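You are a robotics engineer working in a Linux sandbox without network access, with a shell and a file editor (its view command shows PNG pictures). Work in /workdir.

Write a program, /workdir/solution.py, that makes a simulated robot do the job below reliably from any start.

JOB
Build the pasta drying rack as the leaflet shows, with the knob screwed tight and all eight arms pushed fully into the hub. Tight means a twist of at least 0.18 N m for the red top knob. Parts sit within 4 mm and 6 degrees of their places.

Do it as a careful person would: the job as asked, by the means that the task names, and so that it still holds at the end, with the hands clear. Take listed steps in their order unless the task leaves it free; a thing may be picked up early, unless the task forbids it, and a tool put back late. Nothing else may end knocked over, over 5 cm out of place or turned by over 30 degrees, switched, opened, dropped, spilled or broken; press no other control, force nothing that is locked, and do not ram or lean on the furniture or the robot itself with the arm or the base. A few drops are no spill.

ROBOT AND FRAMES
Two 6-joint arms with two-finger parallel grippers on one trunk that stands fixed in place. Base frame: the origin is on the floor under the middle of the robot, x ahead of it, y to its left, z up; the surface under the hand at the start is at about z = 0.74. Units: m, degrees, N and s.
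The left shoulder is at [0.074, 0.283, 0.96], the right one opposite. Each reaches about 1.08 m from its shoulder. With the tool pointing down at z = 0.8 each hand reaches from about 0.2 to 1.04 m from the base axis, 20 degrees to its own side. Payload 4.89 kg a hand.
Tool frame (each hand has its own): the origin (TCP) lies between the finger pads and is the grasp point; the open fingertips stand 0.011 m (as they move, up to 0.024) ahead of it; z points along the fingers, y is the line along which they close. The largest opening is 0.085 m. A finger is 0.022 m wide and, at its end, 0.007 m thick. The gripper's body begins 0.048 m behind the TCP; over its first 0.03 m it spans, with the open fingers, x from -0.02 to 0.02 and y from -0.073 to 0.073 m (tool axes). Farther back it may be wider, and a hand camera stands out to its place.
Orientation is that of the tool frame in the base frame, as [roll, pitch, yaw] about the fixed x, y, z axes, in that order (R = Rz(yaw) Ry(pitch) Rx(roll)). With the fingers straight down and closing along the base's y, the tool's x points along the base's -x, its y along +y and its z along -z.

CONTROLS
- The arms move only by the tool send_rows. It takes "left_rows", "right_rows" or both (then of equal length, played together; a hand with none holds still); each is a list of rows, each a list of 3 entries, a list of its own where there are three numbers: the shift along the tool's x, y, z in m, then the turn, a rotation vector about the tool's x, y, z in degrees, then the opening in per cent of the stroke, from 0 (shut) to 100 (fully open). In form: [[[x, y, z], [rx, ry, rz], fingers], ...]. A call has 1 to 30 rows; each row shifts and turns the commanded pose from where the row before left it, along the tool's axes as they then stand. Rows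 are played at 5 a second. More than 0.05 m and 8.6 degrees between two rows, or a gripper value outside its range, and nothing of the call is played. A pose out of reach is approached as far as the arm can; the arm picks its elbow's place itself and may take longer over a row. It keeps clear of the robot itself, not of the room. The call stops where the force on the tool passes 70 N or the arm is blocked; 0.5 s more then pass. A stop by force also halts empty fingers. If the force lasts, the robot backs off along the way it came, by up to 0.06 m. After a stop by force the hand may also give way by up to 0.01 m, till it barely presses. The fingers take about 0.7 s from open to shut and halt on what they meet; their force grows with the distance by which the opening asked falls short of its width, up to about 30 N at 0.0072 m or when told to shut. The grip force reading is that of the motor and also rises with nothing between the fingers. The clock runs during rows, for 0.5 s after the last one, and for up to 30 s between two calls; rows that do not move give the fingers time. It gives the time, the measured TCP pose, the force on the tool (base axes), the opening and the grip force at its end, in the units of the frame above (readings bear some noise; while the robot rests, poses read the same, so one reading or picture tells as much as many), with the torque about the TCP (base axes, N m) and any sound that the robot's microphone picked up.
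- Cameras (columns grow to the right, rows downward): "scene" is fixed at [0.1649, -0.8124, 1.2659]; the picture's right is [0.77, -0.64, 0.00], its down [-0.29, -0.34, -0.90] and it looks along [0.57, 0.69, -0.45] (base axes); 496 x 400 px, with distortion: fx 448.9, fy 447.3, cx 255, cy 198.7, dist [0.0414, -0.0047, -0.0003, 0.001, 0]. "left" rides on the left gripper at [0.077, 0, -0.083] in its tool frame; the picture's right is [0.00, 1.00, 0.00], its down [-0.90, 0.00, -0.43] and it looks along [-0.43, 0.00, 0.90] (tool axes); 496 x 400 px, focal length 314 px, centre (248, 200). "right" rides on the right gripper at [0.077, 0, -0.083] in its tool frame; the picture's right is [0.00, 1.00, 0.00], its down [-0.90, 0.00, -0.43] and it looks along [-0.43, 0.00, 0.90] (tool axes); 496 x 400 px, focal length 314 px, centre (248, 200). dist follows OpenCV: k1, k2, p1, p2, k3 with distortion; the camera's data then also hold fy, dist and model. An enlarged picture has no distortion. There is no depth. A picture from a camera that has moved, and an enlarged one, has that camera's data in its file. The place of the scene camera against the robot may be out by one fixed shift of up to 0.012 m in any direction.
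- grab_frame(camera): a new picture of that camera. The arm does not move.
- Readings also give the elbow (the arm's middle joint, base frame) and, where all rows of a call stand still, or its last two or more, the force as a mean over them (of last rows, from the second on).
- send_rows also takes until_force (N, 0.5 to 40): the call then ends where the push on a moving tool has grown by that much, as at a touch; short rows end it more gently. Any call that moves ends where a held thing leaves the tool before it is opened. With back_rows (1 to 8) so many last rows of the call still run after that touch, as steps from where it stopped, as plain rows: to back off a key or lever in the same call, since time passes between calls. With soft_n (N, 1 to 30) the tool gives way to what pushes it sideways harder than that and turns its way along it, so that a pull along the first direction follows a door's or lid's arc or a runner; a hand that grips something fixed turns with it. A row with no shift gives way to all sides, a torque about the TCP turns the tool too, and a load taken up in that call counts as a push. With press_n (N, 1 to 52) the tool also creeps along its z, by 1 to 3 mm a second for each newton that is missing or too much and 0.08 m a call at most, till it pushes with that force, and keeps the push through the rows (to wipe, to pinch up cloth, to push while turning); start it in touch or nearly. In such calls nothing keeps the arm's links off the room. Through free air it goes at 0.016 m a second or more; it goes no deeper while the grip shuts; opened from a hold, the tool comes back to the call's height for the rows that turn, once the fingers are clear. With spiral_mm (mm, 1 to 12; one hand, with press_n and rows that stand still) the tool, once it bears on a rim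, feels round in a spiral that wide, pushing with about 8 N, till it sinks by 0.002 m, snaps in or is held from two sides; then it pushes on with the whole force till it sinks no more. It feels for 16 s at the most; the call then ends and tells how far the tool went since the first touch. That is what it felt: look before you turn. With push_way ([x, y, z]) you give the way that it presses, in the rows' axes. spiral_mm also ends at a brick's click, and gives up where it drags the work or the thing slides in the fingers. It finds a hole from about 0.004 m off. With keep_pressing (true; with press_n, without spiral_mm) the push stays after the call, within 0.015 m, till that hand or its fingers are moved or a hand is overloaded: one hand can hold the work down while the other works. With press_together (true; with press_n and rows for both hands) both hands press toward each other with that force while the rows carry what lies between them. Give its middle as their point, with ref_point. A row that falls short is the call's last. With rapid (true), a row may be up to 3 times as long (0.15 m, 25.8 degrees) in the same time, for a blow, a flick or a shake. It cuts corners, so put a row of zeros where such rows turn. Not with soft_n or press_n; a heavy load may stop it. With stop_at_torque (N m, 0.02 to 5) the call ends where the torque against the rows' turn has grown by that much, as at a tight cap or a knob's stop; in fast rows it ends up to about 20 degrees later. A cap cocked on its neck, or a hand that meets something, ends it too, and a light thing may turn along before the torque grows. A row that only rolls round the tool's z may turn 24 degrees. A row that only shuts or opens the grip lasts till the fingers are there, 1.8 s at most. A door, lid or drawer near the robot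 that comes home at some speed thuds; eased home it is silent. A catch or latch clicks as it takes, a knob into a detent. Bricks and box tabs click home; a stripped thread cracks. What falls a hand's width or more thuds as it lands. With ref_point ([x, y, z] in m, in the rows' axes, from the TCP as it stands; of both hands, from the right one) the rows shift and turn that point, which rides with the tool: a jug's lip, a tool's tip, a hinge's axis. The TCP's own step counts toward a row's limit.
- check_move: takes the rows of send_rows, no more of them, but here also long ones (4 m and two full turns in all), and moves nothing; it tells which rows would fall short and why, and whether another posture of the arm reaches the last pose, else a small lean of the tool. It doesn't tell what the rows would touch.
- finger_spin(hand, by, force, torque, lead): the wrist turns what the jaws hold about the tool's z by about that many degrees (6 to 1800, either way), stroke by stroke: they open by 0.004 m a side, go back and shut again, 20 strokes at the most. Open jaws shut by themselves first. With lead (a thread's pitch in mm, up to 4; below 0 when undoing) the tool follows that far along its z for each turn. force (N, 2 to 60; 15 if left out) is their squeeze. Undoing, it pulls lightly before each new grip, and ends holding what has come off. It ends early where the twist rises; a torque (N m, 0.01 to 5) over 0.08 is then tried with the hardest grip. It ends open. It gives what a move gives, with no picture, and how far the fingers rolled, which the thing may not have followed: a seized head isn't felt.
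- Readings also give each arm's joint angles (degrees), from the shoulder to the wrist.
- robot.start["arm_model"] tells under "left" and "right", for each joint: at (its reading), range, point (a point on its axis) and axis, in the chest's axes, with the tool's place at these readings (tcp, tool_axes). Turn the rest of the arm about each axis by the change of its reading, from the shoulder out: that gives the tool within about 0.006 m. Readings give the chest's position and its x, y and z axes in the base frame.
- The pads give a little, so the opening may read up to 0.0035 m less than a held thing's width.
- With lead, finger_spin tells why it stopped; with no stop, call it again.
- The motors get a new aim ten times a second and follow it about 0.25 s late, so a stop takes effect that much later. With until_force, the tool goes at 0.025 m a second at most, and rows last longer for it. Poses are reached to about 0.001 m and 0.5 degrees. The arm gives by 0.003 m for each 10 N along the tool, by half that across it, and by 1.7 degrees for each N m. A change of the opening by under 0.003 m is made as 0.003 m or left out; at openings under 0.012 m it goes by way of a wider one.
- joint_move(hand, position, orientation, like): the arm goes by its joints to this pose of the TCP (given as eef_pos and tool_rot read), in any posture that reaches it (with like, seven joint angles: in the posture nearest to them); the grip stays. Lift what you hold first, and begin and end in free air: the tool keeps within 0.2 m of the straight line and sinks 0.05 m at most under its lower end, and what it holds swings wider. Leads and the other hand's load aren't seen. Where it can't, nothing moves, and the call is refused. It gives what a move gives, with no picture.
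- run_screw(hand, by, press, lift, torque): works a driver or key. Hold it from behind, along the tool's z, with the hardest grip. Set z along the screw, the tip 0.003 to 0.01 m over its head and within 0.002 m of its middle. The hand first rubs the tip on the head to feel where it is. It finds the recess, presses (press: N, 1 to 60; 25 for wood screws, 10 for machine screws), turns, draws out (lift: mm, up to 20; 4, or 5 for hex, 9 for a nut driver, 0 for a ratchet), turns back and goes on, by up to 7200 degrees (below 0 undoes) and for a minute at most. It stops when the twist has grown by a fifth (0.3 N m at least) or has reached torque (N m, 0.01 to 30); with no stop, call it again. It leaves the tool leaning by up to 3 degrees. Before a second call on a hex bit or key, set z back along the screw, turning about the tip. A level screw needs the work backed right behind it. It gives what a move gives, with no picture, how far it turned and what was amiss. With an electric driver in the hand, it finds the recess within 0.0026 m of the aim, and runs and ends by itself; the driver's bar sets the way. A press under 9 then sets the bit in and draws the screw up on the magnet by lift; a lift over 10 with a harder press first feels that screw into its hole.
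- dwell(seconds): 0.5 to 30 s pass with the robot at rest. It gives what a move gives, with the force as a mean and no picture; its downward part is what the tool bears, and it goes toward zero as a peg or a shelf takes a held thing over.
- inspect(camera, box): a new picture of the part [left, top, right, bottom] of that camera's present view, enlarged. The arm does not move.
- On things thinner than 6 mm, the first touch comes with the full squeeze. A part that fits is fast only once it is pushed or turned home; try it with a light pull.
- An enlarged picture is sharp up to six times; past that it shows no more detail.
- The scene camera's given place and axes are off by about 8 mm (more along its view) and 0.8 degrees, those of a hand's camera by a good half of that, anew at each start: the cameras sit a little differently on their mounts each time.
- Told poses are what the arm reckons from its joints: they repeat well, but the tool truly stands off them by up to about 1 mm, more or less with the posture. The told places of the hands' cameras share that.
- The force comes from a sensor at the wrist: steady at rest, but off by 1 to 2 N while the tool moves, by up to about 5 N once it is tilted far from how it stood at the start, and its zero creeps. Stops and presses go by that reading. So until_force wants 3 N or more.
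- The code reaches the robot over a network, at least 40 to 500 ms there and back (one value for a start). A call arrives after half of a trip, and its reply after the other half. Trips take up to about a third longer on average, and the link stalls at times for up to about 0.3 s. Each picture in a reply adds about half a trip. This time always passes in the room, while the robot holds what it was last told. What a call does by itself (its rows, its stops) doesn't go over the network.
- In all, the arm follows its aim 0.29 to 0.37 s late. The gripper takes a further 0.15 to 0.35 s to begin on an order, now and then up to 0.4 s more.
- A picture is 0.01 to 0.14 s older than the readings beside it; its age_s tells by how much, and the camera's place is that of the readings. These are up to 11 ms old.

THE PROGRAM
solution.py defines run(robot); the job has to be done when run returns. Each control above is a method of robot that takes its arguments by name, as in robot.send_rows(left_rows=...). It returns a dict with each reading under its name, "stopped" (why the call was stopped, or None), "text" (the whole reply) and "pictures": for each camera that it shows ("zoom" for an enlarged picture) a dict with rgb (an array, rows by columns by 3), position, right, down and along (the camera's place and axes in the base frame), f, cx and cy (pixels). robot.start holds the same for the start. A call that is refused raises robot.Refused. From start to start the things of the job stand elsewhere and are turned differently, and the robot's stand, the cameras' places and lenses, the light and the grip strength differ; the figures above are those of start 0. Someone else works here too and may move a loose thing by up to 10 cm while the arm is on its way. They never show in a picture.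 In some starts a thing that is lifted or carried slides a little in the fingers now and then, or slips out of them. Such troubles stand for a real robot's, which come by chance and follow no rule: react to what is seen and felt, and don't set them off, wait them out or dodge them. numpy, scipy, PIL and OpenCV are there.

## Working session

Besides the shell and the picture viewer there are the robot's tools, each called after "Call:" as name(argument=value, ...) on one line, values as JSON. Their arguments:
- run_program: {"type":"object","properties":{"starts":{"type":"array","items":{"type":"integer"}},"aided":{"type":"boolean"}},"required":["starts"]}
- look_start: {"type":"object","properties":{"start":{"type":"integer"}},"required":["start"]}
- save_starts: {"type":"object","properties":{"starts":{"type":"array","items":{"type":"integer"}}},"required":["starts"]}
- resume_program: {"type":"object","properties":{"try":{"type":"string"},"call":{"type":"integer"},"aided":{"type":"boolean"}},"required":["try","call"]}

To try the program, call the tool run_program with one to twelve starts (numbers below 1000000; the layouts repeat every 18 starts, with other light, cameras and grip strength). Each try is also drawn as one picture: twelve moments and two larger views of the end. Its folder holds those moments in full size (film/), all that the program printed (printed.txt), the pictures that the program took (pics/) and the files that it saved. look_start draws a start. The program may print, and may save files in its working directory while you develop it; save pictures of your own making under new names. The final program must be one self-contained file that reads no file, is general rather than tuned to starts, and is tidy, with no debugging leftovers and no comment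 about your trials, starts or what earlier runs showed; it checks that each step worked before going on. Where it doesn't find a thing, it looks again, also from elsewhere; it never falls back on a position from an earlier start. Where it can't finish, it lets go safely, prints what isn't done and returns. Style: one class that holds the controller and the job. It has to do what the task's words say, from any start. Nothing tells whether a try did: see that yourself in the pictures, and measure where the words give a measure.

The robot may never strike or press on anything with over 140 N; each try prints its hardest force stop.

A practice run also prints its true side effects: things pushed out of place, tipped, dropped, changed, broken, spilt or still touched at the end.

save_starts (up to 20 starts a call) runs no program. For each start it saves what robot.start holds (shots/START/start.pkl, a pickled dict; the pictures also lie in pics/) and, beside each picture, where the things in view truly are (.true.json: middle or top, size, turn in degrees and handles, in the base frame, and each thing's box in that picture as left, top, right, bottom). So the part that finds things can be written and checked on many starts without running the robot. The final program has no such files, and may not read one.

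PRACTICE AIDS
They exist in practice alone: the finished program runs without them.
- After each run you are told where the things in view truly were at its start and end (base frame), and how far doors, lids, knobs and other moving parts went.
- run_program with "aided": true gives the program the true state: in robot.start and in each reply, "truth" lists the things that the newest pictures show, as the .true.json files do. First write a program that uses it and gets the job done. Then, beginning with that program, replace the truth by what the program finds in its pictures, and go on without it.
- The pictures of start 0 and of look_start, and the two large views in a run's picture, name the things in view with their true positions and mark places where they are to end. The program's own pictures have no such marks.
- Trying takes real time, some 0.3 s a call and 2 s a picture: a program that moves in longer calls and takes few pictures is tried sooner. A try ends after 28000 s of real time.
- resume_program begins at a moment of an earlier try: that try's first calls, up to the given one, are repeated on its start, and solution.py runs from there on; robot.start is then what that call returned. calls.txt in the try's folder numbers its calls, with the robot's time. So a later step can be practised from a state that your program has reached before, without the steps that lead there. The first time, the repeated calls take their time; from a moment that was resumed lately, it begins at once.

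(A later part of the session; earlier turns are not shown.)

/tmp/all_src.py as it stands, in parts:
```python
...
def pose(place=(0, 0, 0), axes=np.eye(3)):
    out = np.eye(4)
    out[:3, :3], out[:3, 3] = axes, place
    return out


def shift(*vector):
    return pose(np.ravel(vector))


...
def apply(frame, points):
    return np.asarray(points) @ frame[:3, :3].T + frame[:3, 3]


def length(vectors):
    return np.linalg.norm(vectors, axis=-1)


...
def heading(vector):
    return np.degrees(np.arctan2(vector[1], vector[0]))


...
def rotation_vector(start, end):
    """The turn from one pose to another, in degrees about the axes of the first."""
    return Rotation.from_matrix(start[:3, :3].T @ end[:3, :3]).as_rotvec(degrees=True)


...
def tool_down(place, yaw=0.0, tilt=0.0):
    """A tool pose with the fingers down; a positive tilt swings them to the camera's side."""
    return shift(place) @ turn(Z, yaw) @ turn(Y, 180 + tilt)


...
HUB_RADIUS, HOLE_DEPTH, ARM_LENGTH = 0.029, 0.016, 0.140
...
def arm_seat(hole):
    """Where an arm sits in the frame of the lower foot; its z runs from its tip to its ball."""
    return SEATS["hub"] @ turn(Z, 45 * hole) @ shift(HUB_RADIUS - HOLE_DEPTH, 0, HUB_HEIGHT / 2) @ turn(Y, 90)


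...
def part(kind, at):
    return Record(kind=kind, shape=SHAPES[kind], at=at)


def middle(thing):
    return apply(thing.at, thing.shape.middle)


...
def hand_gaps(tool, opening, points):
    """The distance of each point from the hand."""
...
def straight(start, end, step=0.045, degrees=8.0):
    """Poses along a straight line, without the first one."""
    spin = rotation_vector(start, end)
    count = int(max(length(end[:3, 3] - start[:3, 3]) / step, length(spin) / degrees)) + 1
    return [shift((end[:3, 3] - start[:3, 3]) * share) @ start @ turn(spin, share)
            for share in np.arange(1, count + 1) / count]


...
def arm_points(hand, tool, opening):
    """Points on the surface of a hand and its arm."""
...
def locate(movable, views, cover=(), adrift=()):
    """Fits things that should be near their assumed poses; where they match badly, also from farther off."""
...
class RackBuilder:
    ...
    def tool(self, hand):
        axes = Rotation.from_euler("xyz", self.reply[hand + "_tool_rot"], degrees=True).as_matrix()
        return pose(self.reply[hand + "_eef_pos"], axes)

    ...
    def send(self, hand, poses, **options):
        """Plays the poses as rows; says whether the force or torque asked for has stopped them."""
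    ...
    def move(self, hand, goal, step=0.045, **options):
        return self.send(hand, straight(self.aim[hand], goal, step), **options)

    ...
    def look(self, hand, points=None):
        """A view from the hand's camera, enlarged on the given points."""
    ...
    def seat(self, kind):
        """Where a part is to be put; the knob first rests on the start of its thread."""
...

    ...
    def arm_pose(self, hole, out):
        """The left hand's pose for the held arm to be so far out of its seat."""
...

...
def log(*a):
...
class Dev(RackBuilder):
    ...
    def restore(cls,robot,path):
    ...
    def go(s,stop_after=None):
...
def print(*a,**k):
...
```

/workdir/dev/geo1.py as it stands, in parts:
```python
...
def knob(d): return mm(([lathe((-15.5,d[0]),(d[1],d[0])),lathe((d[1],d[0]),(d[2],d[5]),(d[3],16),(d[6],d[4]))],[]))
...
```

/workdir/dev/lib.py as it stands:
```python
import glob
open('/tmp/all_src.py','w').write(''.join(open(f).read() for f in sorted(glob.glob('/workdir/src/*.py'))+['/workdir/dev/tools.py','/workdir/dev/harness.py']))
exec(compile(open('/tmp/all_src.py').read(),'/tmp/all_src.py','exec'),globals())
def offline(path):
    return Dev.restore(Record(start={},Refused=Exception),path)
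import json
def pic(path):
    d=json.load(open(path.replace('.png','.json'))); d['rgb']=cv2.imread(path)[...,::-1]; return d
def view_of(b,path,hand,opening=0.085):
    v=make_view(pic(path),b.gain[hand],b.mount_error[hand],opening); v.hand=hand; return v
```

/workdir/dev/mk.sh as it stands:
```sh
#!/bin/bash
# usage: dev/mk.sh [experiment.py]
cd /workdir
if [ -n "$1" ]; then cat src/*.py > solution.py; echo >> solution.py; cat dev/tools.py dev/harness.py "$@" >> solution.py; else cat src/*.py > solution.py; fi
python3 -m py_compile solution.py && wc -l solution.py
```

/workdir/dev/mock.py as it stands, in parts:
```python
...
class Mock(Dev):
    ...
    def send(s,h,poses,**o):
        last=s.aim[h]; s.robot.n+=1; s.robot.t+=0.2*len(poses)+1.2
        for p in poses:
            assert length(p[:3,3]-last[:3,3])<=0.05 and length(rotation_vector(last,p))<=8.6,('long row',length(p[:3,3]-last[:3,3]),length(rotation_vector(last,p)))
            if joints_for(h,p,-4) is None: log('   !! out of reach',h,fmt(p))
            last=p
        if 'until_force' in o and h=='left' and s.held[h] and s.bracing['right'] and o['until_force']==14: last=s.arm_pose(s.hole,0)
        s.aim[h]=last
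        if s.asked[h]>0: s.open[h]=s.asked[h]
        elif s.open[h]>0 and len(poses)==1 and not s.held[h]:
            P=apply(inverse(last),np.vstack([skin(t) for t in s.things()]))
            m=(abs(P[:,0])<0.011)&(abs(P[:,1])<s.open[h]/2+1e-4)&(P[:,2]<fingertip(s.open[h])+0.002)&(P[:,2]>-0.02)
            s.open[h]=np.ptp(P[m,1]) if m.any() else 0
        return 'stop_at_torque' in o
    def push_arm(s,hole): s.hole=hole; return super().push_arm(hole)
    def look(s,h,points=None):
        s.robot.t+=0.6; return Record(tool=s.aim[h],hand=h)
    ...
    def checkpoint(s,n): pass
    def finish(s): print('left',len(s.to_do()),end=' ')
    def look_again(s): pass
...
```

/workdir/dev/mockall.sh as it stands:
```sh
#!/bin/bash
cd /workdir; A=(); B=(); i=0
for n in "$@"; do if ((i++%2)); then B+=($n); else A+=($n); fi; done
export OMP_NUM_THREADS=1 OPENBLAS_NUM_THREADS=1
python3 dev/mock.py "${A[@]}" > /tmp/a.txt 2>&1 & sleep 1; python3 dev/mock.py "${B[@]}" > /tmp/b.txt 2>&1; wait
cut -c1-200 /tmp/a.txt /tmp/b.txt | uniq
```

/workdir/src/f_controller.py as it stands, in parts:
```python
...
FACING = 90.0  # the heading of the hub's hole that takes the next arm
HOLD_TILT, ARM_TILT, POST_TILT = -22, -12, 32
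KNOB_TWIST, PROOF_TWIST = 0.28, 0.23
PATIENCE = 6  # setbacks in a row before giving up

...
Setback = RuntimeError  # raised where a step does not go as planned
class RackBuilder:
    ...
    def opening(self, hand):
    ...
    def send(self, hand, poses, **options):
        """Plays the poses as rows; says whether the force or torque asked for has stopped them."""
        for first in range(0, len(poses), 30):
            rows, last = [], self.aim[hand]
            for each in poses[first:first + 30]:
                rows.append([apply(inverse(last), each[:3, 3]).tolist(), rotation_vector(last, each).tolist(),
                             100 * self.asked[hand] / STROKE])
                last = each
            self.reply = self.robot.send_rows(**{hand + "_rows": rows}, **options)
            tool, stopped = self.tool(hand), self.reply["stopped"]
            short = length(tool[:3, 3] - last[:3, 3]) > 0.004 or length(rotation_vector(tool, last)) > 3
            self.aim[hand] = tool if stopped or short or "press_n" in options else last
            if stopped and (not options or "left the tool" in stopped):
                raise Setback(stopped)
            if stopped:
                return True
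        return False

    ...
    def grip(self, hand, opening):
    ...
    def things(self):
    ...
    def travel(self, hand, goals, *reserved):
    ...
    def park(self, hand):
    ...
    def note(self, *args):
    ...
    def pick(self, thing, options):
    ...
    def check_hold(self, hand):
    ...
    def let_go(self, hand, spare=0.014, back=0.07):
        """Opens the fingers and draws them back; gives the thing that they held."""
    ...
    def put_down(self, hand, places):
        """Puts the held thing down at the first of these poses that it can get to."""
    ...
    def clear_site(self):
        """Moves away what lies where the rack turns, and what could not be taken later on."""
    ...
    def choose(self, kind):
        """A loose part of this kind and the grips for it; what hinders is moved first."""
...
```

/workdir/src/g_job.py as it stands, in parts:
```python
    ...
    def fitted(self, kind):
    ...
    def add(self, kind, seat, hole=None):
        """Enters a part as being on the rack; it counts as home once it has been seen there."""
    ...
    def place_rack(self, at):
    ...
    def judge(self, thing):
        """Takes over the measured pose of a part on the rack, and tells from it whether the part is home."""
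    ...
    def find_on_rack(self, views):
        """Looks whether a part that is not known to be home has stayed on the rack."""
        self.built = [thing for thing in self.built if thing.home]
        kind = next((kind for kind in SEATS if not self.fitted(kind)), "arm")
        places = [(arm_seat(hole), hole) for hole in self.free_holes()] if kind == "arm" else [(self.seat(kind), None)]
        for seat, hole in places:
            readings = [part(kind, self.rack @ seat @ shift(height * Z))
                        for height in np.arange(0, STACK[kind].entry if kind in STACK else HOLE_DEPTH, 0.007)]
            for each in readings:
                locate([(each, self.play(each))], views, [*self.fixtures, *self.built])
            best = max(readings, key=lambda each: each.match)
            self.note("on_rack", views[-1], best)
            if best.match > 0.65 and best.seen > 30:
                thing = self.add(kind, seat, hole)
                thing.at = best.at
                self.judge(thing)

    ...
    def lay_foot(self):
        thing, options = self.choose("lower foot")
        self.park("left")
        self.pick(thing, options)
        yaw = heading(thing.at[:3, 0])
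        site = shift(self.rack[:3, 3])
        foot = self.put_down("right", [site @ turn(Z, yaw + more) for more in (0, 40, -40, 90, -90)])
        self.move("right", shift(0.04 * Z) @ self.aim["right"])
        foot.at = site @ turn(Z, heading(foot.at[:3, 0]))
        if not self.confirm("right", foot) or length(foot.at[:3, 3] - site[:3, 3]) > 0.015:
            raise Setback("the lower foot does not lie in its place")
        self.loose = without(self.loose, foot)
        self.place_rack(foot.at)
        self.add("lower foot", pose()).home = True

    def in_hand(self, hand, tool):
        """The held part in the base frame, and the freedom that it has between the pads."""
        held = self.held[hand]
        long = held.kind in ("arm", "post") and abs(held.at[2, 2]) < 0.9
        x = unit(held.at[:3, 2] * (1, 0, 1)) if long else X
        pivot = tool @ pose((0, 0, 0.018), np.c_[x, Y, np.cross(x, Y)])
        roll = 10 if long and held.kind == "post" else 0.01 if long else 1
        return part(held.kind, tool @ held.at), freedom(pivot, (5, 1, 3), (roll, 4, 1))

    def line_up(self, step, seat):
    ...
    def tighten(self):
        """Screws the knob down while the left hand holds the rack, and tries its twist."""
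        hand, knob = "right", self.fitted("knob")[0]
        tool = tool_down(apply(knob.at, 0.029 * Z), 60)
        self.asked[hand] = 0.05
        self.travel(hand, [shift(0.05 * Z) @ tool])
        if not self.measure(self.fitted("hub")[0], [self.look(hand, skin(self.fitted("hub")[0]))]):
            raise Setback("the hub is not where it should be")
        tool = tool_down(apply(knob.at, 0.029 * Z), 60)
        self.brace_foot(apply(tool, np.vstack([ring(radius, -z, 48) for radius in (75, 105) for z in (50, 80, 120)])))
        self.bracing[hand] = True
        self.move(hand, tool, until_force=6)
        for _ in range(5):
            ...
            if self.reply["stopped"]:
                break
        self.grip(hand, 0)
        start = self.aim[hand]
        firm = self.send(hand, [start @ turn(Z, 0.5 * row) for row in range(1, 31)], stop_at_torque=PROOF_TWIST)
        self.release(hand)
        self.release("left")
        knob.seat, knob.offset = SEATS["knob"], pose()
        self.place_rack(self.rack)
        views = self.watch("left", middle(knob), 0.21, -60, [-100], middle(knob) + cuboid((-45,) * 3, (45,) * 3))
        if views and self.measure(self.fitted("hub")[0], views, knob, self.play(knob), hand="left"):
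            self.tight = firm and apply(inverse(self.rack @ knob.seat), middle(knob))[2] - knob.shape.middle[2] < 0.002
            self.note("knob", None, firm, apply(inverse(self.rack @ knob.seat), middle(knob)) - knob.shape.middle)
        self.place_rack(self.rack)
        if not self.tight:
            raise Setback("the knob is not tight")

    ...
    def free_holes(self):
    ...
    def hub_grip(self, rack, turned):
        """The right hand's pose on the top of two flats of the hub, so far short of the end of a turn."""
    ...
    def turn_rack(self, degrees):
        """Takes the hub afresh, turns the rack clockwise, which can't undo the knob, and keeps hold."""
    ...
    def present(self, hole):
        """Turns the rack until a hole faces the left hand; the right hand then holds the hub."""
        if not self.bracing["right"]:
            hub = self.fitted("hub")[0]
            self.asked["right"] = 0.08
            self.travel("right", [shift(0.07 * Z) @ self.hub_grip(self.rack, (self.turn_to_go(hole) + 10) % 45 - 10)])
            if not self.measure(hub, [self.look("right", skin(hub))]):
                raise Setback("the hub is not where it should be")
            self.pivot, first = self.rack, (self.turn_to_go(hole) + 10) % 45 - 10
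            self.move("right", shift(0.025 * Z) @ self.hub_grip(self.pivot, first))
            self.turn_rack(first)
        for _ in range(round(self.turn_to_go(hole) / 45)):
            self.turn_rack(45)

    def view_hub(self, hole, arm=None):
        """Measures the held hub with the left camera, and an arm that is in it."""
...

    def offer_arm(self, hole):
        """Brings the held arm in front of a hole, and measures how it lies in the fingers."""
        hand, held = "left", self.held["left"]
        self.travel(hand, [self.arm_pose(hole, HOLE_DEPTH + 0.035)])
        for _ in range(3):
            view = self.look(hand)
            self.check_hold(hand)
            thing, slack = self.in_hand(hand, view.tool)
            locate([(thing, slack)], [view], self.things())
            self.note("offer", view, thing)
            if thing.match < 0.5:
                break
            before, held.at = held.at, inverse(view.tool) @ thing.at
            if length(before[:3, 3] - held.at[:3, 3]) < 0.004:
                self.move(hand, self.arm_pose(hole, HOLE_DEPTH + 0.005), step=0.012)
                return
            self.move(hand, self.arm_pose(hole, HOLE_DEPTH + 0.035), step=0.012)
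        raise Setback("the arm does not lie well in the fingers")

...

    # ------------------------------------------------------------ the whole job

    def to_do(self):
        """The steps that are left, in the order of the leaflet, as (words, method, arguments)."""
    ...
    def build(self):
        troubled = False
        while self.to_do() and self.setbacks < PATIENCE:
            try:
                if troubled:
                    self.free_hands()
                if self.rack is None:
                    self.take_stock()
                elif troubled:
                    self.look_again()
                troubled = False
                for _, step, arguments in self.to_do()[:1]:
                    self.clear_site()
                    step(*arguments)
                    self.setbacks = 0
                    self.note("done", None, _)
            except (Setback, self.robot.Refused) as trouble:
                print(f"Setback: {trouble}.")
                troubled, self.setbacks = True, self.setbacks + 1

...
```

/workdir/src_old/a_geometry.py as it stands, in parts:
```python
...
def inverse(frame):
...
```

View /workdir/runs/022_start0/film.png

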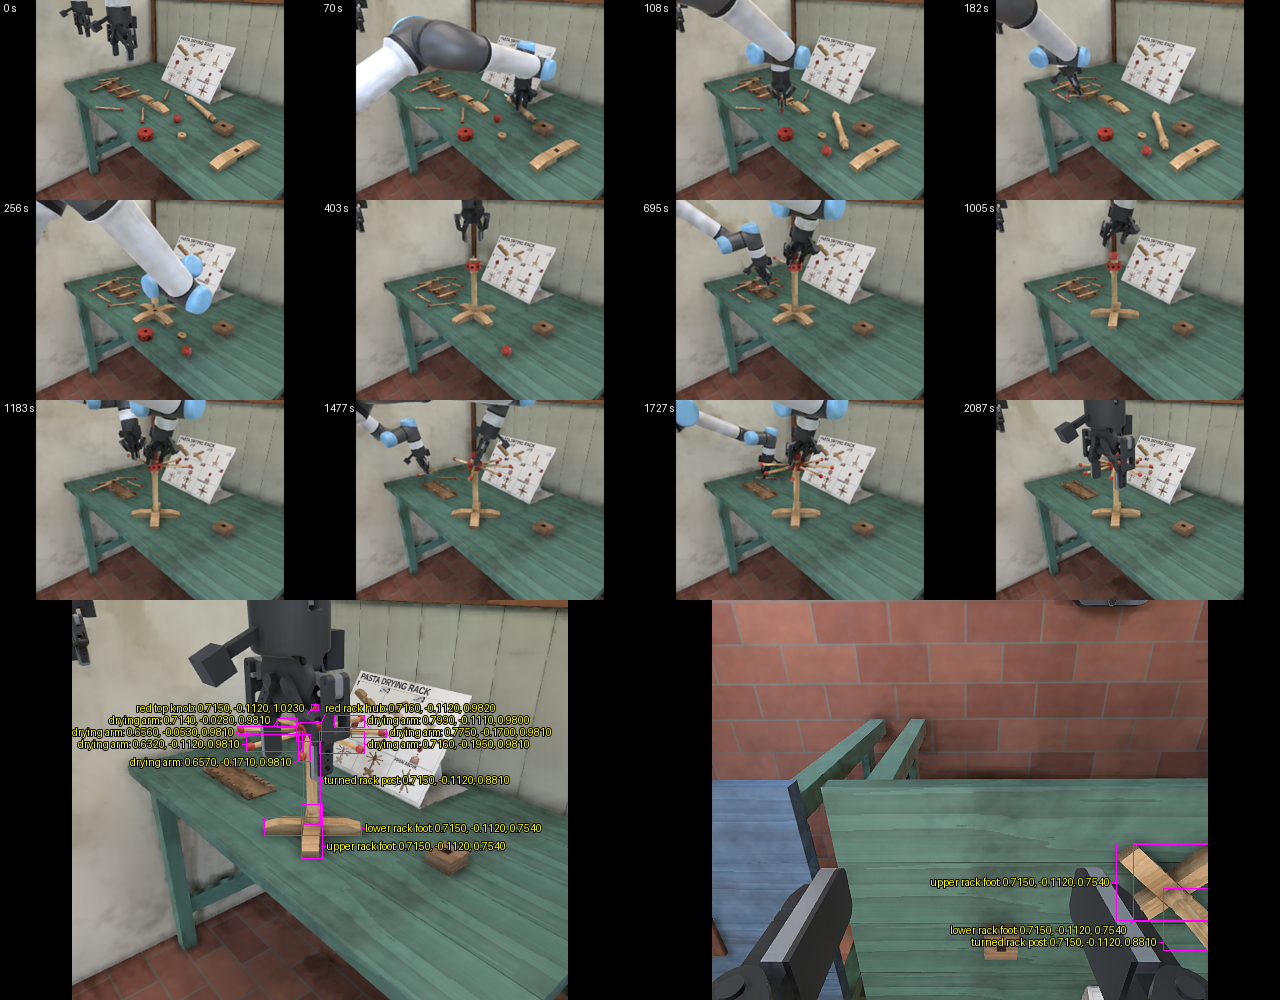

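```bash
cd /workdir/runs; grep -A16 "^  \[274\] offer" 022_start0/log.txt | cut -c1-330; echo; grep -B14 -A10 "^  \[295\] offer" 022_start0/log.txt | cut -c1-330;  grep -B2 -A4 "^  \[761\] offer" 022_start0/log.txt | cut -c1-330; ls 022_start0 | head -5; head -c 600 022_start0/calls.txt
```

```text
  [274] offer left arm:0.75/191 err[-0.8  0.7 -0.1]
    [275] t=673.3 L3 [ 709    7 1002] F [0 0 0] o=9.9  
    [276] t=678.2 L29 [ 709  -17 1002] F [1 1 0] o=9.9 {'until_force': 14} stopped in row 22 (left hand): the force on the tool changed by as much as was asked; the commanded pose now lies on the row's line, as far along as the tool got
  [276] pushed  -0.2 4.1 [ 0.8  1.1 -0.4]
    [277] t=679.3 L2 [ 709  -14 1002] F [ 1 -6 -2] o=9.9  
    [278] t=681.5 L1 [ 709  -15 1002] F [ 0 -1  0] o=23.7  
    [279] t=682.4 L1 [ 709   -4 1041] F [ 0  0 -1] o=23.7  
    [280] t=684.2 L2 [ 708   -7 1078] F [0 0 0] o=85.1  
  [281] measure left hub:0.94/94 err[-0.1  1.1  0.5] arm:0.67/184 err[ 0.5  0.3 -0.7]
  [281] judge  arm:0.67/184 err[ 0.5  0.3 -0.7] 0.2
  [281] done  push in arm 1
CHECKPOINT 281 call 281 t 684.2
    [282] t=688.7 L17 [695 138 886] F [0 0 0] o=34.5  
  [283] confirm left arm:1.00/243 err[ 0.2  0.3 -1.7]
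    [284] t=690.0 L2 [709 138 816] F [0 0 0] o=34.5  
    [285] t=692.3 L1 [718 138 777] F [0 0 0] o=34.5 {'until_force': 6} 
  [286] confirm left arm:0.91/270 err[-0.5  0.3 -0. ]

CHECKPOINT 281 call 281 t 684.2
    [282] t=688.7 L17 [695 138 886] F [0 0 0] o=34.5  
  [283] confirm left arm:1.00/243 err[ 0.2  0.3 -1.7]
    [284] t=690.0 L2 [709 138 816] F [0 0 0] o=34.5  
    [285] t=692.3 L1 [718 138 777] F [0 0 0] o=34.5 {'until_force': 6} 
  [286] confirm left arm:0.91/270 err[-0.5  0.3 -0. ]
    [287] t=694.1 L1 [718 138 777] F [0 0 0] o=9.7  
    [288] t=695.4 L3 [718 138 832] F [ 0  0 -1] o=9.7  
    [289] t=696.7 R1 [ 710 -122 1007] F [ 0  1 -1] o=80.5  
    [290] t=698.8 R7 [ 715 -115 1015] F [1 0 0] o=80.5  
    [291] t=699.9 R1 [ 714 -115 1007] F [1 0 0] o=80.5 {'until_force': 6} 
    [292] t=702.1 R1 [ 714 -115 1007] F [1 0 0] o=58.4  
    [293] t=704.4 R8 [ 709 -118 1007] F [1 0 0] o=58.4  
    [294] t=707.7 L13 [708  27 999] F [ 0  0 -1] o=9.7  
  [295] offer left arm:0.80/209 err[-0.4  1.   0.2]
    [296] t=709.2 L3 [709  -2 998] F [ 0  1 -1] o=9.7  
    [297] t=712.2 L29 [709 -15 999] F [ 2 -5 -1] o=9.7 {'until_force': 14} stopped in row 12 (left hand): the force on the tool changed by as much as was asked; the commanded pose now lies on the row's line, as far along as the tool got
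  [297] pushed  12.6 3.4 [ 1.8 -5.4 -0.7]
    [298] t=714.3 L21 [ 709  -18 1000] F [1 0 0] o=9.7 {'until_force': 6} stopped in row 7 (left hand): the force on the tool changed by as much as was asked; the commanded pose now lies on the row's line, as far along as the tool got
  [298] pushed  13.1 6.6 [ 0.8 -0.2 -0.2]
    [299] t=715.6 L19 [709 -19 999] F [0 0 0] o=9.7 {'until_force': 6} stopped in row 4 (left hand): the force on the tool changed by as much as was asked; the commanded pose now lies on the row's line, as far along as the tool got
  [299] pushed  13.0 7.7 [ 0.2 -0.1 -0.2]
    [300] t=718.4 L10 [708  28 998] F [0 0 0] o=9.7  
PRINT Setback: the arm does not go into the hub.
  FREE HANDS
    [759] t=1604.2 R8 [ 715 -118 1007] F [ 1  1 -1] o=58.0  
    [760] t=1610.7 L29 [ 712   26 1005] F [ 0  1 -1] o=9.9  
  [761] offer left arm:0.80/209 err[-0.8  0.8 -0.4]
    [762] t=1612.2 L3 [ 712   -5 1004] F [-1  0  0] o=9.9  
    [763] t=1614.7 L29 [ 713  -12 1005] F [0 1 0] o=9.9 {'until_force': 14} stopped in row 10 (left hand): the force on the tool changed by as much as was asked; the commanded pose now lies on the row's line, as far along as the tool got
  [763] pushed  19.6 4.6 [-0.3  0.7 -0.2]
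    [764] t=1616.2 L25 [ 712  -13 1004] F [0 0 0] o=9.9 {'until_force': 6} stopped in row 5 (left hand): the force on the tool changed by as much as was asked; the commanded pose now lies on the row's line, as far along as the tool got
calls.txt
ck_114.pkl
ck_133.pkl
ck_154.pkl
ck_198.pkl
1 2.8 s send_rows
2 4.7 s send_rows
3 4.7 s grab_frame
4 7.1 s send_rows
5 7.2 s grab_frame
6 15.1 s send_rows
7 15.2 s grab_frame
8 18.9 s send_rows
9 19.0 s grab_frame
10 21.1 s send_rows
11 21.2 s grab_frame
12 24.8 s send_rows
13 24.8 s grab_frame
14 29.4 s send_rows
15 31.7 s send_rows
16 31.8 s grab_frame
17 34.1 s send_rows
18 34.2 s grab_frame
19 41.3 s send_rows
20 41.3 s grab_frame
21 45.3 s send_rows
22 45.4 s grab_frame
23 47.7 s send_rows
24 47.8 s grab_frame
25 51.5 s send_rows
26 51.6 s grab_frame
27 64.3 s send_rows
28 64.4 s inspect
29 65.6 s send_rows
30 68.0 s send_rows
31 6
```

```bash
cd /workdir/runs; for s in 0 38; do python3 - <<EOF
import re
L=open('022_start$s/log.txt').read().split('\n')
R=None
for i,l in enumerate(L):
    if re.match(r'    \[\d+\] t=\S+ R\d',l): R=l.split('[')[2].split(']')[0]
    if 'offer' in l and 'pushed' in L[i+3]:
        g=lambda x:x.split('[')[2].split(']')[0]
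        print(l.split()[0],'R',R,'| offer',g(L[i+1]),'| stop',g(L[i+2]),'|',' '.join(L[i+3].split()[2:4]),l.split('err')[1])
EOF
done; grep -B3 -A3 "left the tool" 022_start0/log.txt 022_start38/log.txt -h | grep -v PRINT | cut -c1-250
```

```text
[274] R  709 -118 1007 | offer  709    7 1002 | stop  709  -17 1002 | -0.2 4.1 [-0.8  0.7 -0.1]
[295] R  709 -118 1007 | offer 709  -2 998 | stop 709 -15 999 | 12.6 3.4 [-0.4  1.   0.2]
[355] R  710 -117 1007 | offer 709  -6 996 | stop 709 -21 997 | 9.1 2.7 [-0.7  0.8  0.4]
[415] R  710 -118 1007 | offer  709   12 1000 | stop  710    0 1000 | 14.5 4.5 [-1.   0.1 -0.5]
[459] R  710 -117 1007 | offer 710   1 997 | stop 709 -10 998 | 15.5 4.5 [-0.7  0.2 -0.2]
[503] R  710 -117 1007 | offer  710    1 1000 | stop  711  -25 1000 | -0.0 3.9 [-1.   0.9  0.7]
[524] R  711 -122 1008 | offer  709   -5 1002 | stop  709  -27 1003 | 2.8 3.6 [-0.5  1.1 -0. ]
[545] R  710 -121 1007 | offer 710  -6 997 | stop 710 -29 997 | 1.6 3.7 [-0.3  0.9 -0.1]
[566] R  710 -117 1007 | offer  709   -3 1002 | stop  710  -26 1003 | 2.7 4.3 [-1.1  0.7  0.6]
[587] R  711 -121 1008 | offer 709  -8 998 | stop 710 -16 998 | 14.2 2.0 [-0.6  0.8 -0.3]
[631] R  712 -120 1007 | offer 710  -1 999 | stop  711  -15 1000 | 11.9 3.6 [ 0.   0.2 -0.6]
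[675] R  715 -123 1007 | offer  712  -12 1001 | stop  713  -37 1001 | 0.1 3.8 [-1.1  1.1 -0. ]
[696] R  714 -123 1008 | offer 712  -8 999 | stop 713 -26 999 | 7.1 4.2 [-1.   1.1  0.4]
[740] R  715 -119 1007 | offer  713   -8 1000 | stop 714 -34 999 | -0.2 4.2 [-0.7  0.4  0.8]
[761] R  715 -118 1007 | offer  712   -5 1004 | stop  713  -12 1005 | 19.6 4.6 [-0.8  0.8 -0.4]
[805] R  716 -118 1007 | offer  716   -8 1004 | stop  717  -20 1005 | 12.8 4.3 [-0.3  1.1  0.7]
[849] R  716 -118 1007 | offer  715    8 1003 | stop  716   -5 1003 | 11.5 4.2 [-1.  -0.2  0.2]
[939] R  716 -117 1006 | offer  715   -7 1003 | stop  716  -20 1004 | 12.8 4.4 [-1.3  0.3  0.5]
[983] R  716 -119 1007 | offer  714   10 1003 | stop  715  -16 1004 | -1.0 4.0 [-1.3  0.2  0.1]
[260] R  682  -78 1008 | offer  681   39 1001 | stop  682   30 1001 | 15.5 4.5 [0.8 0.6 0. ]
[304] R  683  -80 1007 | offer  682   30 1001 | stop  683    7 1003 | 0.3 3.6 [0.5 0.7 0.6]
[325] R  684  -84 1008 | offer  683   35 1001 | stop  683   27 1002 | 16.3 3.5 [0.7 1.  1. ]
[366] R  686  -82 1007 | offer  686   48 1003 | stop  686   35 1004 | 11.7 3.5 [ 0.6  0.3 -0.4]
[410] R  686  -80 1008 | offer  685   37 1003 | stop  686   27 1003 | 13.6 4.4 [0.5 1.1 0.6]
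[454] R  686  -82 1008 | offer  684   30 1002 | stop  685   19 1004 | 13.9 3.9 [0.9 0.8 0.1]
[498] R  686  -82 1007 | offer  685   45 1004 | stop  686   35 1005 | 12.1 3.5 [1.1 0.5 0.4]
    [159] t=287.9 R1 [ 580 -217  765] F [0 0 0] o=82.8 {'until_force': 6} 
  [160] confirm right hub:0.87/468 err[ 0.3  0.4 -0.8]
    [161] t=290.2 R1 [ 580 -217  765] F [0 0 0] o=58.0  
    [162] t=291.5 R3 [ 579 -217  820] F [ 0  1 -1] o=47.1  stopped in row 3 (right hand): the held thing left the tool; the commanded pose is now the measured one
  FREE HANDS
    [163] t=292.6 R2 [ 579 -215  822] F [ 0  1 -1] o=0.0  
--
  [889] confirm left arm:1.00/270 err[-0.1  1.2  0.1]
    [890] t=1888.7 L1 [862 376 768] F [-1  0 -1] o=9.9  
    [891] t=1890.0 L3 [862 376 823] F [ 0  0 -1] o=9.9  
    [892] t=1895.1 L28 [757  85 970] F [0 0 0] o=0.0  heard: thud | stopped in row 23 (left hand): the held thing left the tool; the commanded pose is now the measured one
  FREE HANDS
    [893] t=1896.0 L1 [757  89 999] F [ 0  0 -2] o=0.0  
    [894] t=1897.4 R1 [ 716 -119 1007] F [ 0  1 -1] o=78.4  
--
    [330] t=823.5 L9 [ 683   65 1001] F [ 1 -1  0] o=10.0  
  FREE HANDS
    [331] t=825.6 L8 [502 191 820] F [2 0 0] o=0.0  stopped in row 8 (left hand): the held thing left the tool; the commanded pose is now the measured one
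  FREE HANDS
    [332] t=826.6 L1 [502 197 849] F [ 1  0 -1] o=0.0  
    [333] t=828.2 R1 [ 684  -90 1008] F [2 0 0] o=78.4  
```

```bash
cd /workdir; grep CHECKPOINT runs/022_start38/log.txt | tr '\n' ';'; cat > dev/x9.py <<'EOF'
class X9(Dev):
    def ft(s,h):
        r=s.reply; return np.r_[r.get(h+'_mean force',r[h+'_wrist_force']),r[h+'_torque']]
    def push_arm(s,hole):
        h='left'; seat=s.rack@arm_seat(hole); out=seat[:3,2]
        v=s.look(h); est=part('arm',s.tool(h)@s.held[h].at)
        q=min([q for q in s.robot.truth if q['name']=='drying arm'],key=lambda q:length(middle(est)-q['centre']))
        print('ARM est mid',(middle(est)*1000).round(1),'ballz',round(1000*apply(est.at,0.132*Z)[2],1),'yaw',round(heading(est.at[:3,2]),1),'true',q['centre'],q['foot_top_z'],q['yaw'],q['tilt'],'hub',[(q['centre'],q['yaw']) for q in s.robot.truth if 'hub' in q['name']],(s.rack[:3,3]*1000).round(1),round(heading(out),1))
        s.send(h,[s.aim[h]]*4); f0=s.ft(h); r0=s.ft('right'); hold=s.tool('right'); seated=s.arm_pose(hole,0)
        for d in np.arange(0.018,-0.02,-0.002):
            s.send(h,straight(s.aim[h],s.arm_pose(hole,d),0.0011)+[s.arm_pose(hole,d)]*3)
            f=s.ft(h)-f0; given=(hold-s.tool('right'))[:3,3]@out; lo=(s.tool(h)-seated)[:3,3]@out+given
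            tip=apply(s.tool(h)@s.held[h].at,np.zeros(3))-s.tool(h)[:3,3]
            print(f' {d*1000:.0f} lo {lo*1000:.1f} g {given*1000:.1f} F',f[:3].round(1),'Mtip',(f[3:]-np.cross(tip,f[:3])).round(2))
            if f[:3]@out>24: break
        if lo<0.004:
            s.move(h,s.arm_pose(hole,0),step=0.003); return True
        raise KeyboardInterrupt
def run(robot):
    b=X9.restore(robot,'/workdir/runs/022_start38/'+CK); b.go('arm 3')
EOF
c=$(grep -A1 "done  tighten" runs/022_start38/log.txt | tail -1 | awk '{print $2}'); echo; echo $c; echo "CK='ck_$c.pkl'" >> dev/x9.py; dev/mk.sh dev/x9.py; grep -A12 "finger\|'by'" runs/022_start38/log.txt | cut -c1-260 | head -24
```

```text
CHECKPOINT stock call 26 t 51.7;CHECKPOINT 120 call 120 t 242.0;CHECKPOINT 140 call 140 t 279.5;CHECKPOINT 163 call 163 t 329.5;CHECKPOINT 183 call 183 t 374.4;CHECKPOINT 204 call 204 t 414.4;CHECKPOINT 224 call 224 t 455.1;CHECKPOINT 242 call 242 t 663.0;CHECKPOINT 311 call 311 t 791.7;
242
1880 solution.py
PRINT Setback: the lower foot is not between the fingers.
  FREE HANDS
    [97] t=201.6 R13 [ 648 -477 1141] F [0 1 0] o=85.2  
    [99] t=204.1 R8 [ 647 -187 1140] F [ 0  0 -1] o=85.2  
    [101] t=207.3 R11 [ 421 -460 1101] F [ 0  1 -1] o=85.2  
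    [102] t=209.7 L8 [ 652  379 1140] F [1 0 0] o=84.8  
    [104] t=212.2 L8 [ 650   89 1139] F [0 0 0] o=84.8  
  [105] stock right tray:0.52/367 post:0.98/298 upper foot:0.89/227 lower foot:0.83/256 hub:0.97/166 block:0.99/99 knob:0.93/58 arm:0.99/131 arm:1.00/145 arm:1.00/92 arm:0.97/189 arm:0.99/111 arm:0.92/175 arm:0.97/139 arm:0.96/136 collar:0.88/94
    [106] t=221.6 L10 [ 421  361 1102] F [1 0 0] o=85.2  
    [107] t=226.0 R18 [716 -46 882] F [0 0 0] o=60.4  
  [108] confirm right lower foot:0.93/316 err[ 1.5 -0.7  1.5]
    [109] t=227.4 R2 [716 -48 812] F [1 1 0] o=60.4  
    [110] t=229.7 R1 [716 -47 772] F [ 1  0 -1] o=60.4 {'until_force': 6} 
--
    [232] t=542.3 R0 [ 682  -71 1040] F [1 1 0] o=47.9 {'hand': 'right', 'by': 1800, 'force': 15, 'torque': 0.28, 'lead': 1.25} fingers rolled: 1090.0 | strokes: 7
    [233] t=609.5 R0 [ 681  -73 1039] F [0 0 0] o=47.6 {'hand': 'right', 'by': 1800, 'force': 15, 'torque': 0.28, 'lead': 1.25} fingers rolled: 900.0 | strokes: 6
    [234] t=646.0 R0 [ 682  -73 1039] F [0 1 0] o=47.6 {'hand': 'right', 'by': 1800, 'force': 15, 'torque': 0.28, 'lead': 1.25} fingers rolled: 186.0 | strokes: 4 | stopped: the twist at the wrist rose to the torque asked for
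    [235] t=648.2 R1 [ 682  -73 1039] F [0 1 1] o=30.8  
    [236] t=650.8 R30 [ 681  -73 1039] F [0 1 0] o=30.8 {'stop_at_torque': 0.23} stopped in row 10 (right hand): the torque grew by the amount asked; the commanded pose is now the measured one
    [237] t=652.1 R1 [ 681  -73 1039] F [0 1 0] o=50.8  
    [238] t=653.3 R2 [ 682  -72 1109] F [ 1  0 -1] o=50.8  
    [239] t=654.6 L1 [611 -91 770] F [ 0  2 -1] o=55.9  
    [240] t=655.9 L2 [588 -97 835] F [ 0  1 -1] o=55.9  
    [241] t=663.0 L30 [ 697   21 1094] F [ 3 -3  0] o=85.2  
```

Call:
resume_program(try="022_start38", call=242, aided=true)

```text
start 38: the program ran to its end; ended at 869 s after 124 calls; force stops 0; side effects: pr hub is still touched; picture: runs/023_start38/film.png
truly, at the start (base frame, m): lower rack foot middle [0.735, -0.087, 0.754], turned -164.0 degrees; upper rack foot middle [0.534, -0.504, 0.754], turned 20.0 degrees; turned rack post middle [0.641, -0.343, 0.757], turned -1.0 degrees; red rack hub middle [0.747, -0.219, 0.754], turned 103.0 degrees; wooden collar middle [0.578, -0.216, 0.746], turned -41.0 degrees; drying arm middle [0.607, 0.455, 0.746], turned -61.0 degrees; drying arm middle [0.625, 0.33, 0.761], turned 180.0 degrees; drying arm middle [0.541, 0.042, 0.746], turned -112.0 degrees; drying arm middle [0.625, 0.266, 0.761], turned 180.0 degrees; drying arm middle [0.753, 0.067, 0.746], turned 68.0 degrees; drying arm middle [0.627, 0.137, 0.761], turned -180.0 degrees; drying arm middle [0.521, 0.357, 0.746], turned 93.0 degrees; drying arm middle [0.481, -0.168, 0.746], turned 67.0 degrees; red top knob middle [0.73, -0.316, 0.755], turned -170.0 degrees
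truly, at the end (base frame, m): lower rack foot middle [0.684, -0.066, 0.754], turned 92.0 degrees; upper rack foot middle [0.684, -0.066, 0.754], turned 91.0 degrees; turned rack post middle [0.683, -0.067, 0.882], turned 91.0 degrees; red rack hub middle [0.683, -0.067, 0.982], turned 90.0 degrees; wooden collar middle [0.682, -0.067, 1.002], turned -96.0 degrees; drying arm middle [0.607, 0.455, 0.746], turned -61.0 degrees; drying arm middle [0.625, 0.33, 0.761], turned 180.0 degrees; drying arm middle [0.766, -0.067, 0.981], turned 0.0 degrees; drying arm middle [0.682, 0.016, 0.982], turned 90.0 degrees; drying arm middle [0.742, -0.009, 0.982], turned 44.0 degrees; drying arm middle [0.825, 0.291, 0.747], turned 101.0 degrees; drying arm middle [0.754, 0.292, 0.746], turned 94.0 degrees; drying arm middle [0.517, 0.31, 0.746], turned 107.0 degrees; red top knob middle [0.683, -0.068, 1.023], turned -156.0 degrees; leaflet middle [0.968, -0.107, 0.873], turned -89.0 degrees
 est mid [681.6  35.2 983.7] ballz 983.6 yaw 90.3 true [0.681, 0.035, 0.983] [0.973, 0.993] 90.0 13 hub [([0.682, -0.068, 0.982], 136.0)] [682.5 -69.7 740.7] 90.2
 18 lo 19.6 g 0.0 F [-0.4  0.  -0.1] Mtip [-0.06  0.03  0.01]
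 16 lo 17.5 g 0.0 F [-0.4  0.1  0.1] Mtip [0.01 0.05 0.01]
 14 lo 15.9 g 0.5 F [-0.6  1.8  0.1] Mtip [-0.03 -0.01  0.05]
 12 lo 16.2 g 1.3 F [-0.5  4.8  0.4] Mtip [-0.04  0.02  0.02]
 10 lo 15.8 g 1.9 F [-0.   7.2  0.5] Mtip [-0.02 -0.02  0.03]
 8 lo 13.6 g 3.9 F [ 0.8 12.6  0.1] Mtip [ 0.02  0.04 -0.01]
 6 lo 11.3 g 4.0 F [ 0.2 12.9  0.7] Mtip [-0.04  0.07 -0.03]
 4 lo 9.1 g 4.0 F [ 0.5 13.  -0.2] Mtip [-0.08 -0.03  0.01]
 2 lo 7.1 g 4.1 F [ 0.3 12.9  0.7] Mtip [-0.03  0.09 -0.04]
 0 lo 5.2 g 4.1 F [ 0.6 13.   0.8] Mtip [ 0.03  0.07 -0.02]
 -2 lo 3.7 g 4.1 F [ 0.4 13.2  0.4] Mtip [-0.07  0.04  0.01]
 -4 lo 1.8 g 4.2 F [ 0.2 13.4  0.5] Mtip [-0.05  0.02 -0.01]
 -6 lo 1.7 g 5.1 F [ 1.2 16.4  0.7] Mtip [-0.04  0.13 -0.06]
 -8 lo 1.8 g 6.1 F [ 0.7 19.3  1. ] Mtip [-0.12  0.07 -0.01]
 -10 lo 1.2 g 6.9 F [ 0.9 20.8  0.6] Mtip [-0.04  0.07 -0.04]
 -12 lo -4.9 g 7.1 F [ 1.1 20.8  1. ] Mtip [ 0.09  0.04 -0.06]
 -14 lo -6.7 g 7.1 F [ 1.4 20.8  1.1] Mtip [0.02 0.01 0.05]
 -16 lo -8.4 g 7.4 F [ 0.8 21.9  1.3] Mtip [0.1  0.02 0.04]
 -18 lo -10.2 g 7.4 F [ 1.5 22.3  1.4] Mtip [ 0.09  0.06 -0.02]
ARM est mid [681.9  37.5 983.2] ballz 982.6 yaw 90.3 true [0.682, 0.037, 0.983] [0.975, 0.991] 90.0 0 hub [([0.682, -0.067, 0.982], 90.0)] [682.7 -67.4 740.7] 90.1
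 18 lo 19.5 g -0.1 F [-0.3 -0.2 -0.2] Mtip [-0.04 -0.06  0.04]
 16 lo 17.1 g -0.1 F [ 0.  -0.   0.1] Mtip [ 0.01 -0.02  0.01]
 14 lo 15.3 g -0.1 F [-0.2  0.3 -0.8] Mtip [ 0.05 -0.04  0.03]
 12 lo 14.6 g 0.6 F [-0.2  2.3 -1.7] Mtip [ 0.05 -0.07  0.04]
 10 lo 13.8 g 0.8 F [-0.1  3.4 -0.9] Mtip [ 0.02  0.05 -0.  ]
 8 lo 13.3 g 1.6 F [-0.4  6.  -0.3] Mtip [ 0.01 -0.02  0.01]
 6 lo 12.1 g 1.9 F [-0.6  7.5 -0.8] Mtip [ 0.1  -0.    0.02]
 4 lo 6.1 g 2.3 F [-0.7  9.1  0.3] Mtip [ 0.06 -0.07  0.05]
 2 lo 3.8 g 2.3 F [-0.4  9.  -0.3] Mtip [-0.02  0.01  0.02]
 0 lo 2.2 g 2.4 F [-0.2  9.6 -0.6] Mtip [-0.11 -0.03  0.04]
 -2 lo 1.2 g 2.9 F [ 0.9 10.9 -0.3] Mtip [-0.02 -0.04  0.01]
 -4 lo 1.2 g 3.7 F [ 0.2 13.2 -0.1] Mtip [ 0.04 -0.01  0.01]
 -6 lo 1.0 g 4.8 F [ 0.4 16.6 -0.4] Mtip [-0.03  0.02  0.01]
 -8 lo 1.2 g 5.7 F [ 0.1 19.3  0.1] Mtip [ 0.02 -0.03 -0.  ]
 -10 lo 1.1 g 6.6 F [ 0.4 21.8  0.4] Mtip [-0.08  0.02 -0.01]
 -12 lo 0.5 g 9.6 F [ 1.5 31.2  3.6] Mtip [ 0.11 -0.05 -0.06]
stopped after arm 3 t 868.6
```

```bash
cd /workdir/runs; sed -n '/\[156\]/,/\[186\]/p' 022_start0/log.txt | cut -c1-170 | grep -v "stock" | head -42; echo; grep -B9 "not between the fingers" 022_start38/log.txt | cut -c1-200
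```

```text
    [156] t=284.1 R15 [ 579 -216  875] F [0 0 0] o=82.8  
  [157] confirm right hub:0.99/388 err[ 0.1  0.3 -0.7]
    [158] t=285.6 R2 [ 579 -216  805] F [0 0 0] o=82.8  
    [159] t=287.9 R1 [ 580 -217  765] F [0 0 0] o=82.8 {'until_force': 6} 
  [160] confirm right hub:0.87/468 err[ 0.3  0.4 -0.8]
    [161] t=290.2 R1 [ 580 -217  765] F [0 0 0] o=58.0  
    [162] t=291.5 R3 [ 579 -217  820] F [ 0  1 -1] o=47.1  stopped in row 3 (right hand): the held thing left the tool; the commanded pose is now the measured one
PRINT Setback: stopped in row 3 (right hand): the held thing left the tool; the commanded pose is now the measured one.
  FREE HANDS
    [163] t=292.6 R2 [ 579 -215  822] F [ 0  1 -1] o=0.0  
PRINT Setback: the hub is not in the fingers as it should be.
  FREE HANDS
    [164] t=293.5 R1 [ 579 -215  852] F [ 0  1 -1] o=0.0  
    [165] t=296.5 R11 [ 630 -480 1140] F [0 0 0] o=84.9  
    [167] t=298.9 R8 [ 630 -190 1139] F [ 0 -1  0] o=84.9  
    [169] t=301.9 R11 [ 421 -459 1100] F [0 1 0] o=84.9  
    [170] t=304.1 L7 [ 628  382 1138] F [-1 -1  0] o=85.1  
    [172] t=306.8 L8 [ 630   92 1138] F [-1 -1  0] o=85.1  
  [173] rack left rack:0.95/547
    [174] t=310.7 L15 [ 726  -13 1170] F [0 0 0] o=85.1  
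    [176] t=314.5 L15 [ 617  -91 1170] F [ 0  0 -1] o=85.1  
  [177] rack left rack:0.95/952
  [177] on_rack left hub:0.01/298 err[127.  107.9 257.1]
    [178] t=325.7 L16 [ 418  360 1098] F [0 0 0] o=85.1  
    [179] t=328.8 R12 [ 580 -218  878] F [0 0 0] o=84.9  
  [180] confirm right hub:1.00/379 err[ 0.2  0.3 -0.5]
    [181] t=330.1 R2 [ 581 -217  808] F [ 0  0 -1] o=84.9  
    [182] t=332.4 R1 [ 582 -217  768] F [0 0 0] o=84.9 {'until_force': 6} 
  [183] confirm right hub:0.90/452 err[ 0.   0.7 -0.9]
    [184] t=334.7 R1 [ 582 -217  768] F [0 0 0] o=58.0  
    [185] t=336.0 R3 [ 581 -217  823] F [0 1 0] o=58.0  
    [186] t=339.6 R14 [ 709 -110 1067] F [ 0  1 -1] o=58.0  

    [88] t=183.0 L1 [825 294 764] F [0 1 0] o=20.4  
    [89] t=184.2 L2 [825 294 834] F [ 0  1 -1] o=20.4  
    [90] t=188.2 L14 [ 421  361 1102] F [ 1  1 -1] o=20.4  
    [91] t=192.8 R19 [768 -75 880] F [0 0 0] o=60.4  
  [92] confirm right lower foot:1.00/300 err[ 0.1 -0.2  2.2]
    [93] t=194.2 R2 [767 -75 812] F [0 1 1] o=60.4  
    [94] t=196.6 R1 [767 -75 774] F [-1  0  4] o=60.4 {'until_force': 6} 
  [95] confirm right lower foot:0.00/364 err[-13.9 -51.2   2.2]
    [96] t=198.2 R3 [767 -75 883] F [0 0 0] o=60.4  
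PRINT Setback: the lower foot is not between the fingers.
```

```bash
cd /workdir; python3 - <<'EOF'
p='src/g_job.py'; s=open(p).read()
a=s.index("    def offer_arm("); b=s.index("    # ------------------------------------------------------------ the whole job")
s=s[:a]+'''    def see_held_arm(self):
        """Measures how the arm lies in the left hand's fingers; gives how far that has changed."""
        view, held = self.look("left"), self.held["left"]
        self.check_hold("left")
        thing, slack = self.in_hand("left", view.tool)
        locate([(thing, slack)], [view], self.things())
        self.note("held", view, thing)
        if thing.match < 0.5:
            raise Setback("the arm does not lie well in the fingers")
        before, held.at = held.at, inverse(view.tool) @ thing.at
        return length((before - held.at)[:3, 3])

    def push_arm(self, hole):
        """Brings the held arm in front of a hole and pushes it in, against the give of both hands."""
        hand, seat = "left", self.rack @ arm_seat(hole)
        self.travel(hand, [self.arm_pose(hole, HOLE_DEPTH + 0.035)])
        for _ in range(3):
            for _ in range(3):
                if self.see_held_arm() < 0.004:
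                    break
                self.move(hand, self.arm_pose(hole, HOLE_DEPTH + 0.035), step=0.012)
            self.move(hand, self.arm_pose(hole, HOLE_DEPTH + 0.005), step=0.012)
            holding = self.tool("right")
            self.move(hand, self.arm_pose(hole, 0.003), step=0.002)
            self.note("plateau", None, self.reply["left_wrist_force"])
            self.move(hand, self.arm_pose(hole, -OVERTRAVEL), step=0.002)
            left_over = (self.tool(hand) - self.arm_pose(hole, 0) + holding - self.tool("right"))[:3, 3] @ seat[:3, 2]
            self.note("pushed", None, left_over, self.reply["left_wrist_force"])
            self.move(hand, self.arm_pose(hole, left_over), step=0.004)
            self.see_held_arm()
            out = (self.tool(hand) - self.arm_pose(hole, 0) + holding - self.tool("right"))[:3, 3] @ seat[:3, 2]
            self.note("out", None, out, self.reply["left_wrist_force"])
            if out < HOLE_DEPTH - 0.006:
                return
            self.move(hand, self.arm_pose(hole, HOLE_DEPTH + 0.035), step=0.005)
        raise Setback("the arm does not go into the hub")

    def press_home(self, arm):
        """Presses on the ball of an arm with the sides of the fingers."""
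        hand, ball = "left", apply(arm.at, ARM_LENGTH * Z)
        outward = arm.at[:3, 2]
        tool = tool_down(ball + 0.011 * outward + 0.014 * Z, FACING - 180)
        out = apply(arm.offset, np.zeros(3))[2]
        self.asked[hand] = 0.004
        self.travel(hand, [shift(0.02 * outward) @ tool])
        self.move(hand, shift(-(out + 1.5 * OVERTRAVEL) * outward) @ tool, step=0.002)
        self.note("pressed", None, out, self.reply["left_wrist_force"])
        self.move(hand, shift(0.02 * outward) @ tool, step=0.006)
        arm.offset = pose()
        self.place_rack(self.rack)

    def fit_arm(self):
        """Pushes the next arm into the hub, or one again that is not home."""
        arm = next((arm for arm in self.fitted("arm") if not arm.home), None)
        hole = arm.hole if arm else min(self.free_holes(), key=self.turn_to_go)
        thing, options = (None, None) if arm else self.choose("arm")
        self.present(hole)
        if not arm:
            self.view_hub(hole)
            self.pick(thing, options)
            self.push_arm(hole)
            self.let_go("left", back=0.04)
            arm = self.add("arm", arm_seat(hole), hole)
        for again in (True, True, False):
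            self.view_hub(hole, arm)
            self.judge(arm)
            if arm.home:
                return
            if again:
                self.press_home(arm)
        raise Setback("the arm is not fully in the hub")

'''+s[b:]
s=s.replace('''            hub = self.fitted("hub")[0]
            self.asked["right"] = 0.08
''','''            self.park("left")
            hub = self.fitted("hub")[0]
            self.asked["right"] = 0.08
''')
s=s.replace("if best.match > 0.65 and best.seen > 30:","if best.match > 0.45 and best.seen > 30:")
s=s.replace('''        hand, knob = "right", self.fitted("knob")[0]
        tool =''','''        hand, knob = "right", self.fitted("knob")[0]
        knob.home = False
        tool =''')
s=s.replace('''        self.place_rack(self.rack)
        if not self.tight:
            raise Setback("the knob is not tight")
''','''        self.place_rack(self.rack)
        if not self.tight:
            raise Setback("the knob is not tight")
        knob.home = True
''')
s=s.replace('''            held = self.held[hand]
            if held and self.opening(hand) > 0.004:
                self.put_down(hand, [held.origin])
            elif held:
                self.held[hand] = None
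                self.move(hand, self.aim[hand] @ shift(-0.03 * Z))
''','''            if self.held[hand]:
                self.grip(hand, 0)
                if self.opening(hand) > 0.004:
                    self.put_down(hand, [self.held[hand].origin])
                else:
                    self.held[hand] = None
                    self.move(hand, self.aim[hand] @ shift(-0.03 * Z))
''')
s=s.replace('''        troubled = False
        while self.to_do()''','''        troubled, fewest = False, len(self.to_do())
        while self.to_do()''')
s=s.replace('''                for _, step, arguments in self.to_do()[:1]:
                    self.clear_site()
                    step(*arguments)
                    self.setbacks = 0
                    self.note("done", None, _)
            except (Setback, self.robot.Refused) as trouble:
''','''                for _, step, arguments in self.to_do()[:1]:
                    self.clear_site()
                    step(*arguments)
                    if len(self.to_do()) < fewest:
                        fewest, self.setbacks = len(self.to_do()), 0
                    self.note("done", None, _)
            except (Setback, ValueError, self.robot.Refused) as trouble:
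''')
open(p,'w').write(s)
p='src/f_controller.py'; s=open(p).read()
s=s.replace("> 0.004 or length(rotation_vector(tool, last)) > 3","> 0.008 or length(rotation_vector(tool, last)) > 4")
s=s.replace("KNOB_TWIST, PROOF_TWIST = 0.28, 0.23\n","KNOB_TWIST, PROOF_TWIST = 0.28, 0.21\nOVERTRAVEL = 0.012  # the give of both hands at a push of about 25 N\n")
open(p,'w').write(s)
p='dev/mock.py'; s=open(p).read()
s=s.replace("        if 'until_force' in o and h=='left' and s.held[h] and s.bracing['right'] and o['until_force']==14: last=s.arm_pose(s.hole,0)\n","")
s=s.replace("    def push_arm(s,hole): s.hole=hole; return super().push_arm(hole)\n",'''    def turn_rack(s,d):
        L=arm_points('left',s.aim['left'],s.open['left']); g=min(hand_gaps(s.hub_grip(s.pivot,b),0.08,L).min() for b in np.linspace(0,d,4)); s.least=min(getattr(s,'least',1),g); super().turn_rack(d)
''')
s=s.replace("print('left',len(s.to_do()),end=' ')","print('left',len(s.to_do()),'gap',round(getattr(s,'least',1),3),end=' ')")
open(p,'w').write(s)
EOF
dev/mockall.sh 0 22 27 17
```

```text
== 0 [ 0.71 -0.11] left 0 gap 0.044 t 806.1999999999991 calls 305
   moved post knob arm arm arm arm cpu 16
== 27 [ 0.68 -0.14] left 0 gap 0.044 t 812.5999999999995 calls 304
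   moved upper foot arm arm arm arm arm cpu 17
== 22 [ 0.72 -0.18] left 0 gap 0.044 t 834.7999999999992 calls 323
   moved post upper foot arm arm arm arm arm collar cpu 18
== 17 [ 0.69 -0.07] left 0 gap 0.044 t 685.5999999999993 calls 252
   moved arm cpu 11
```

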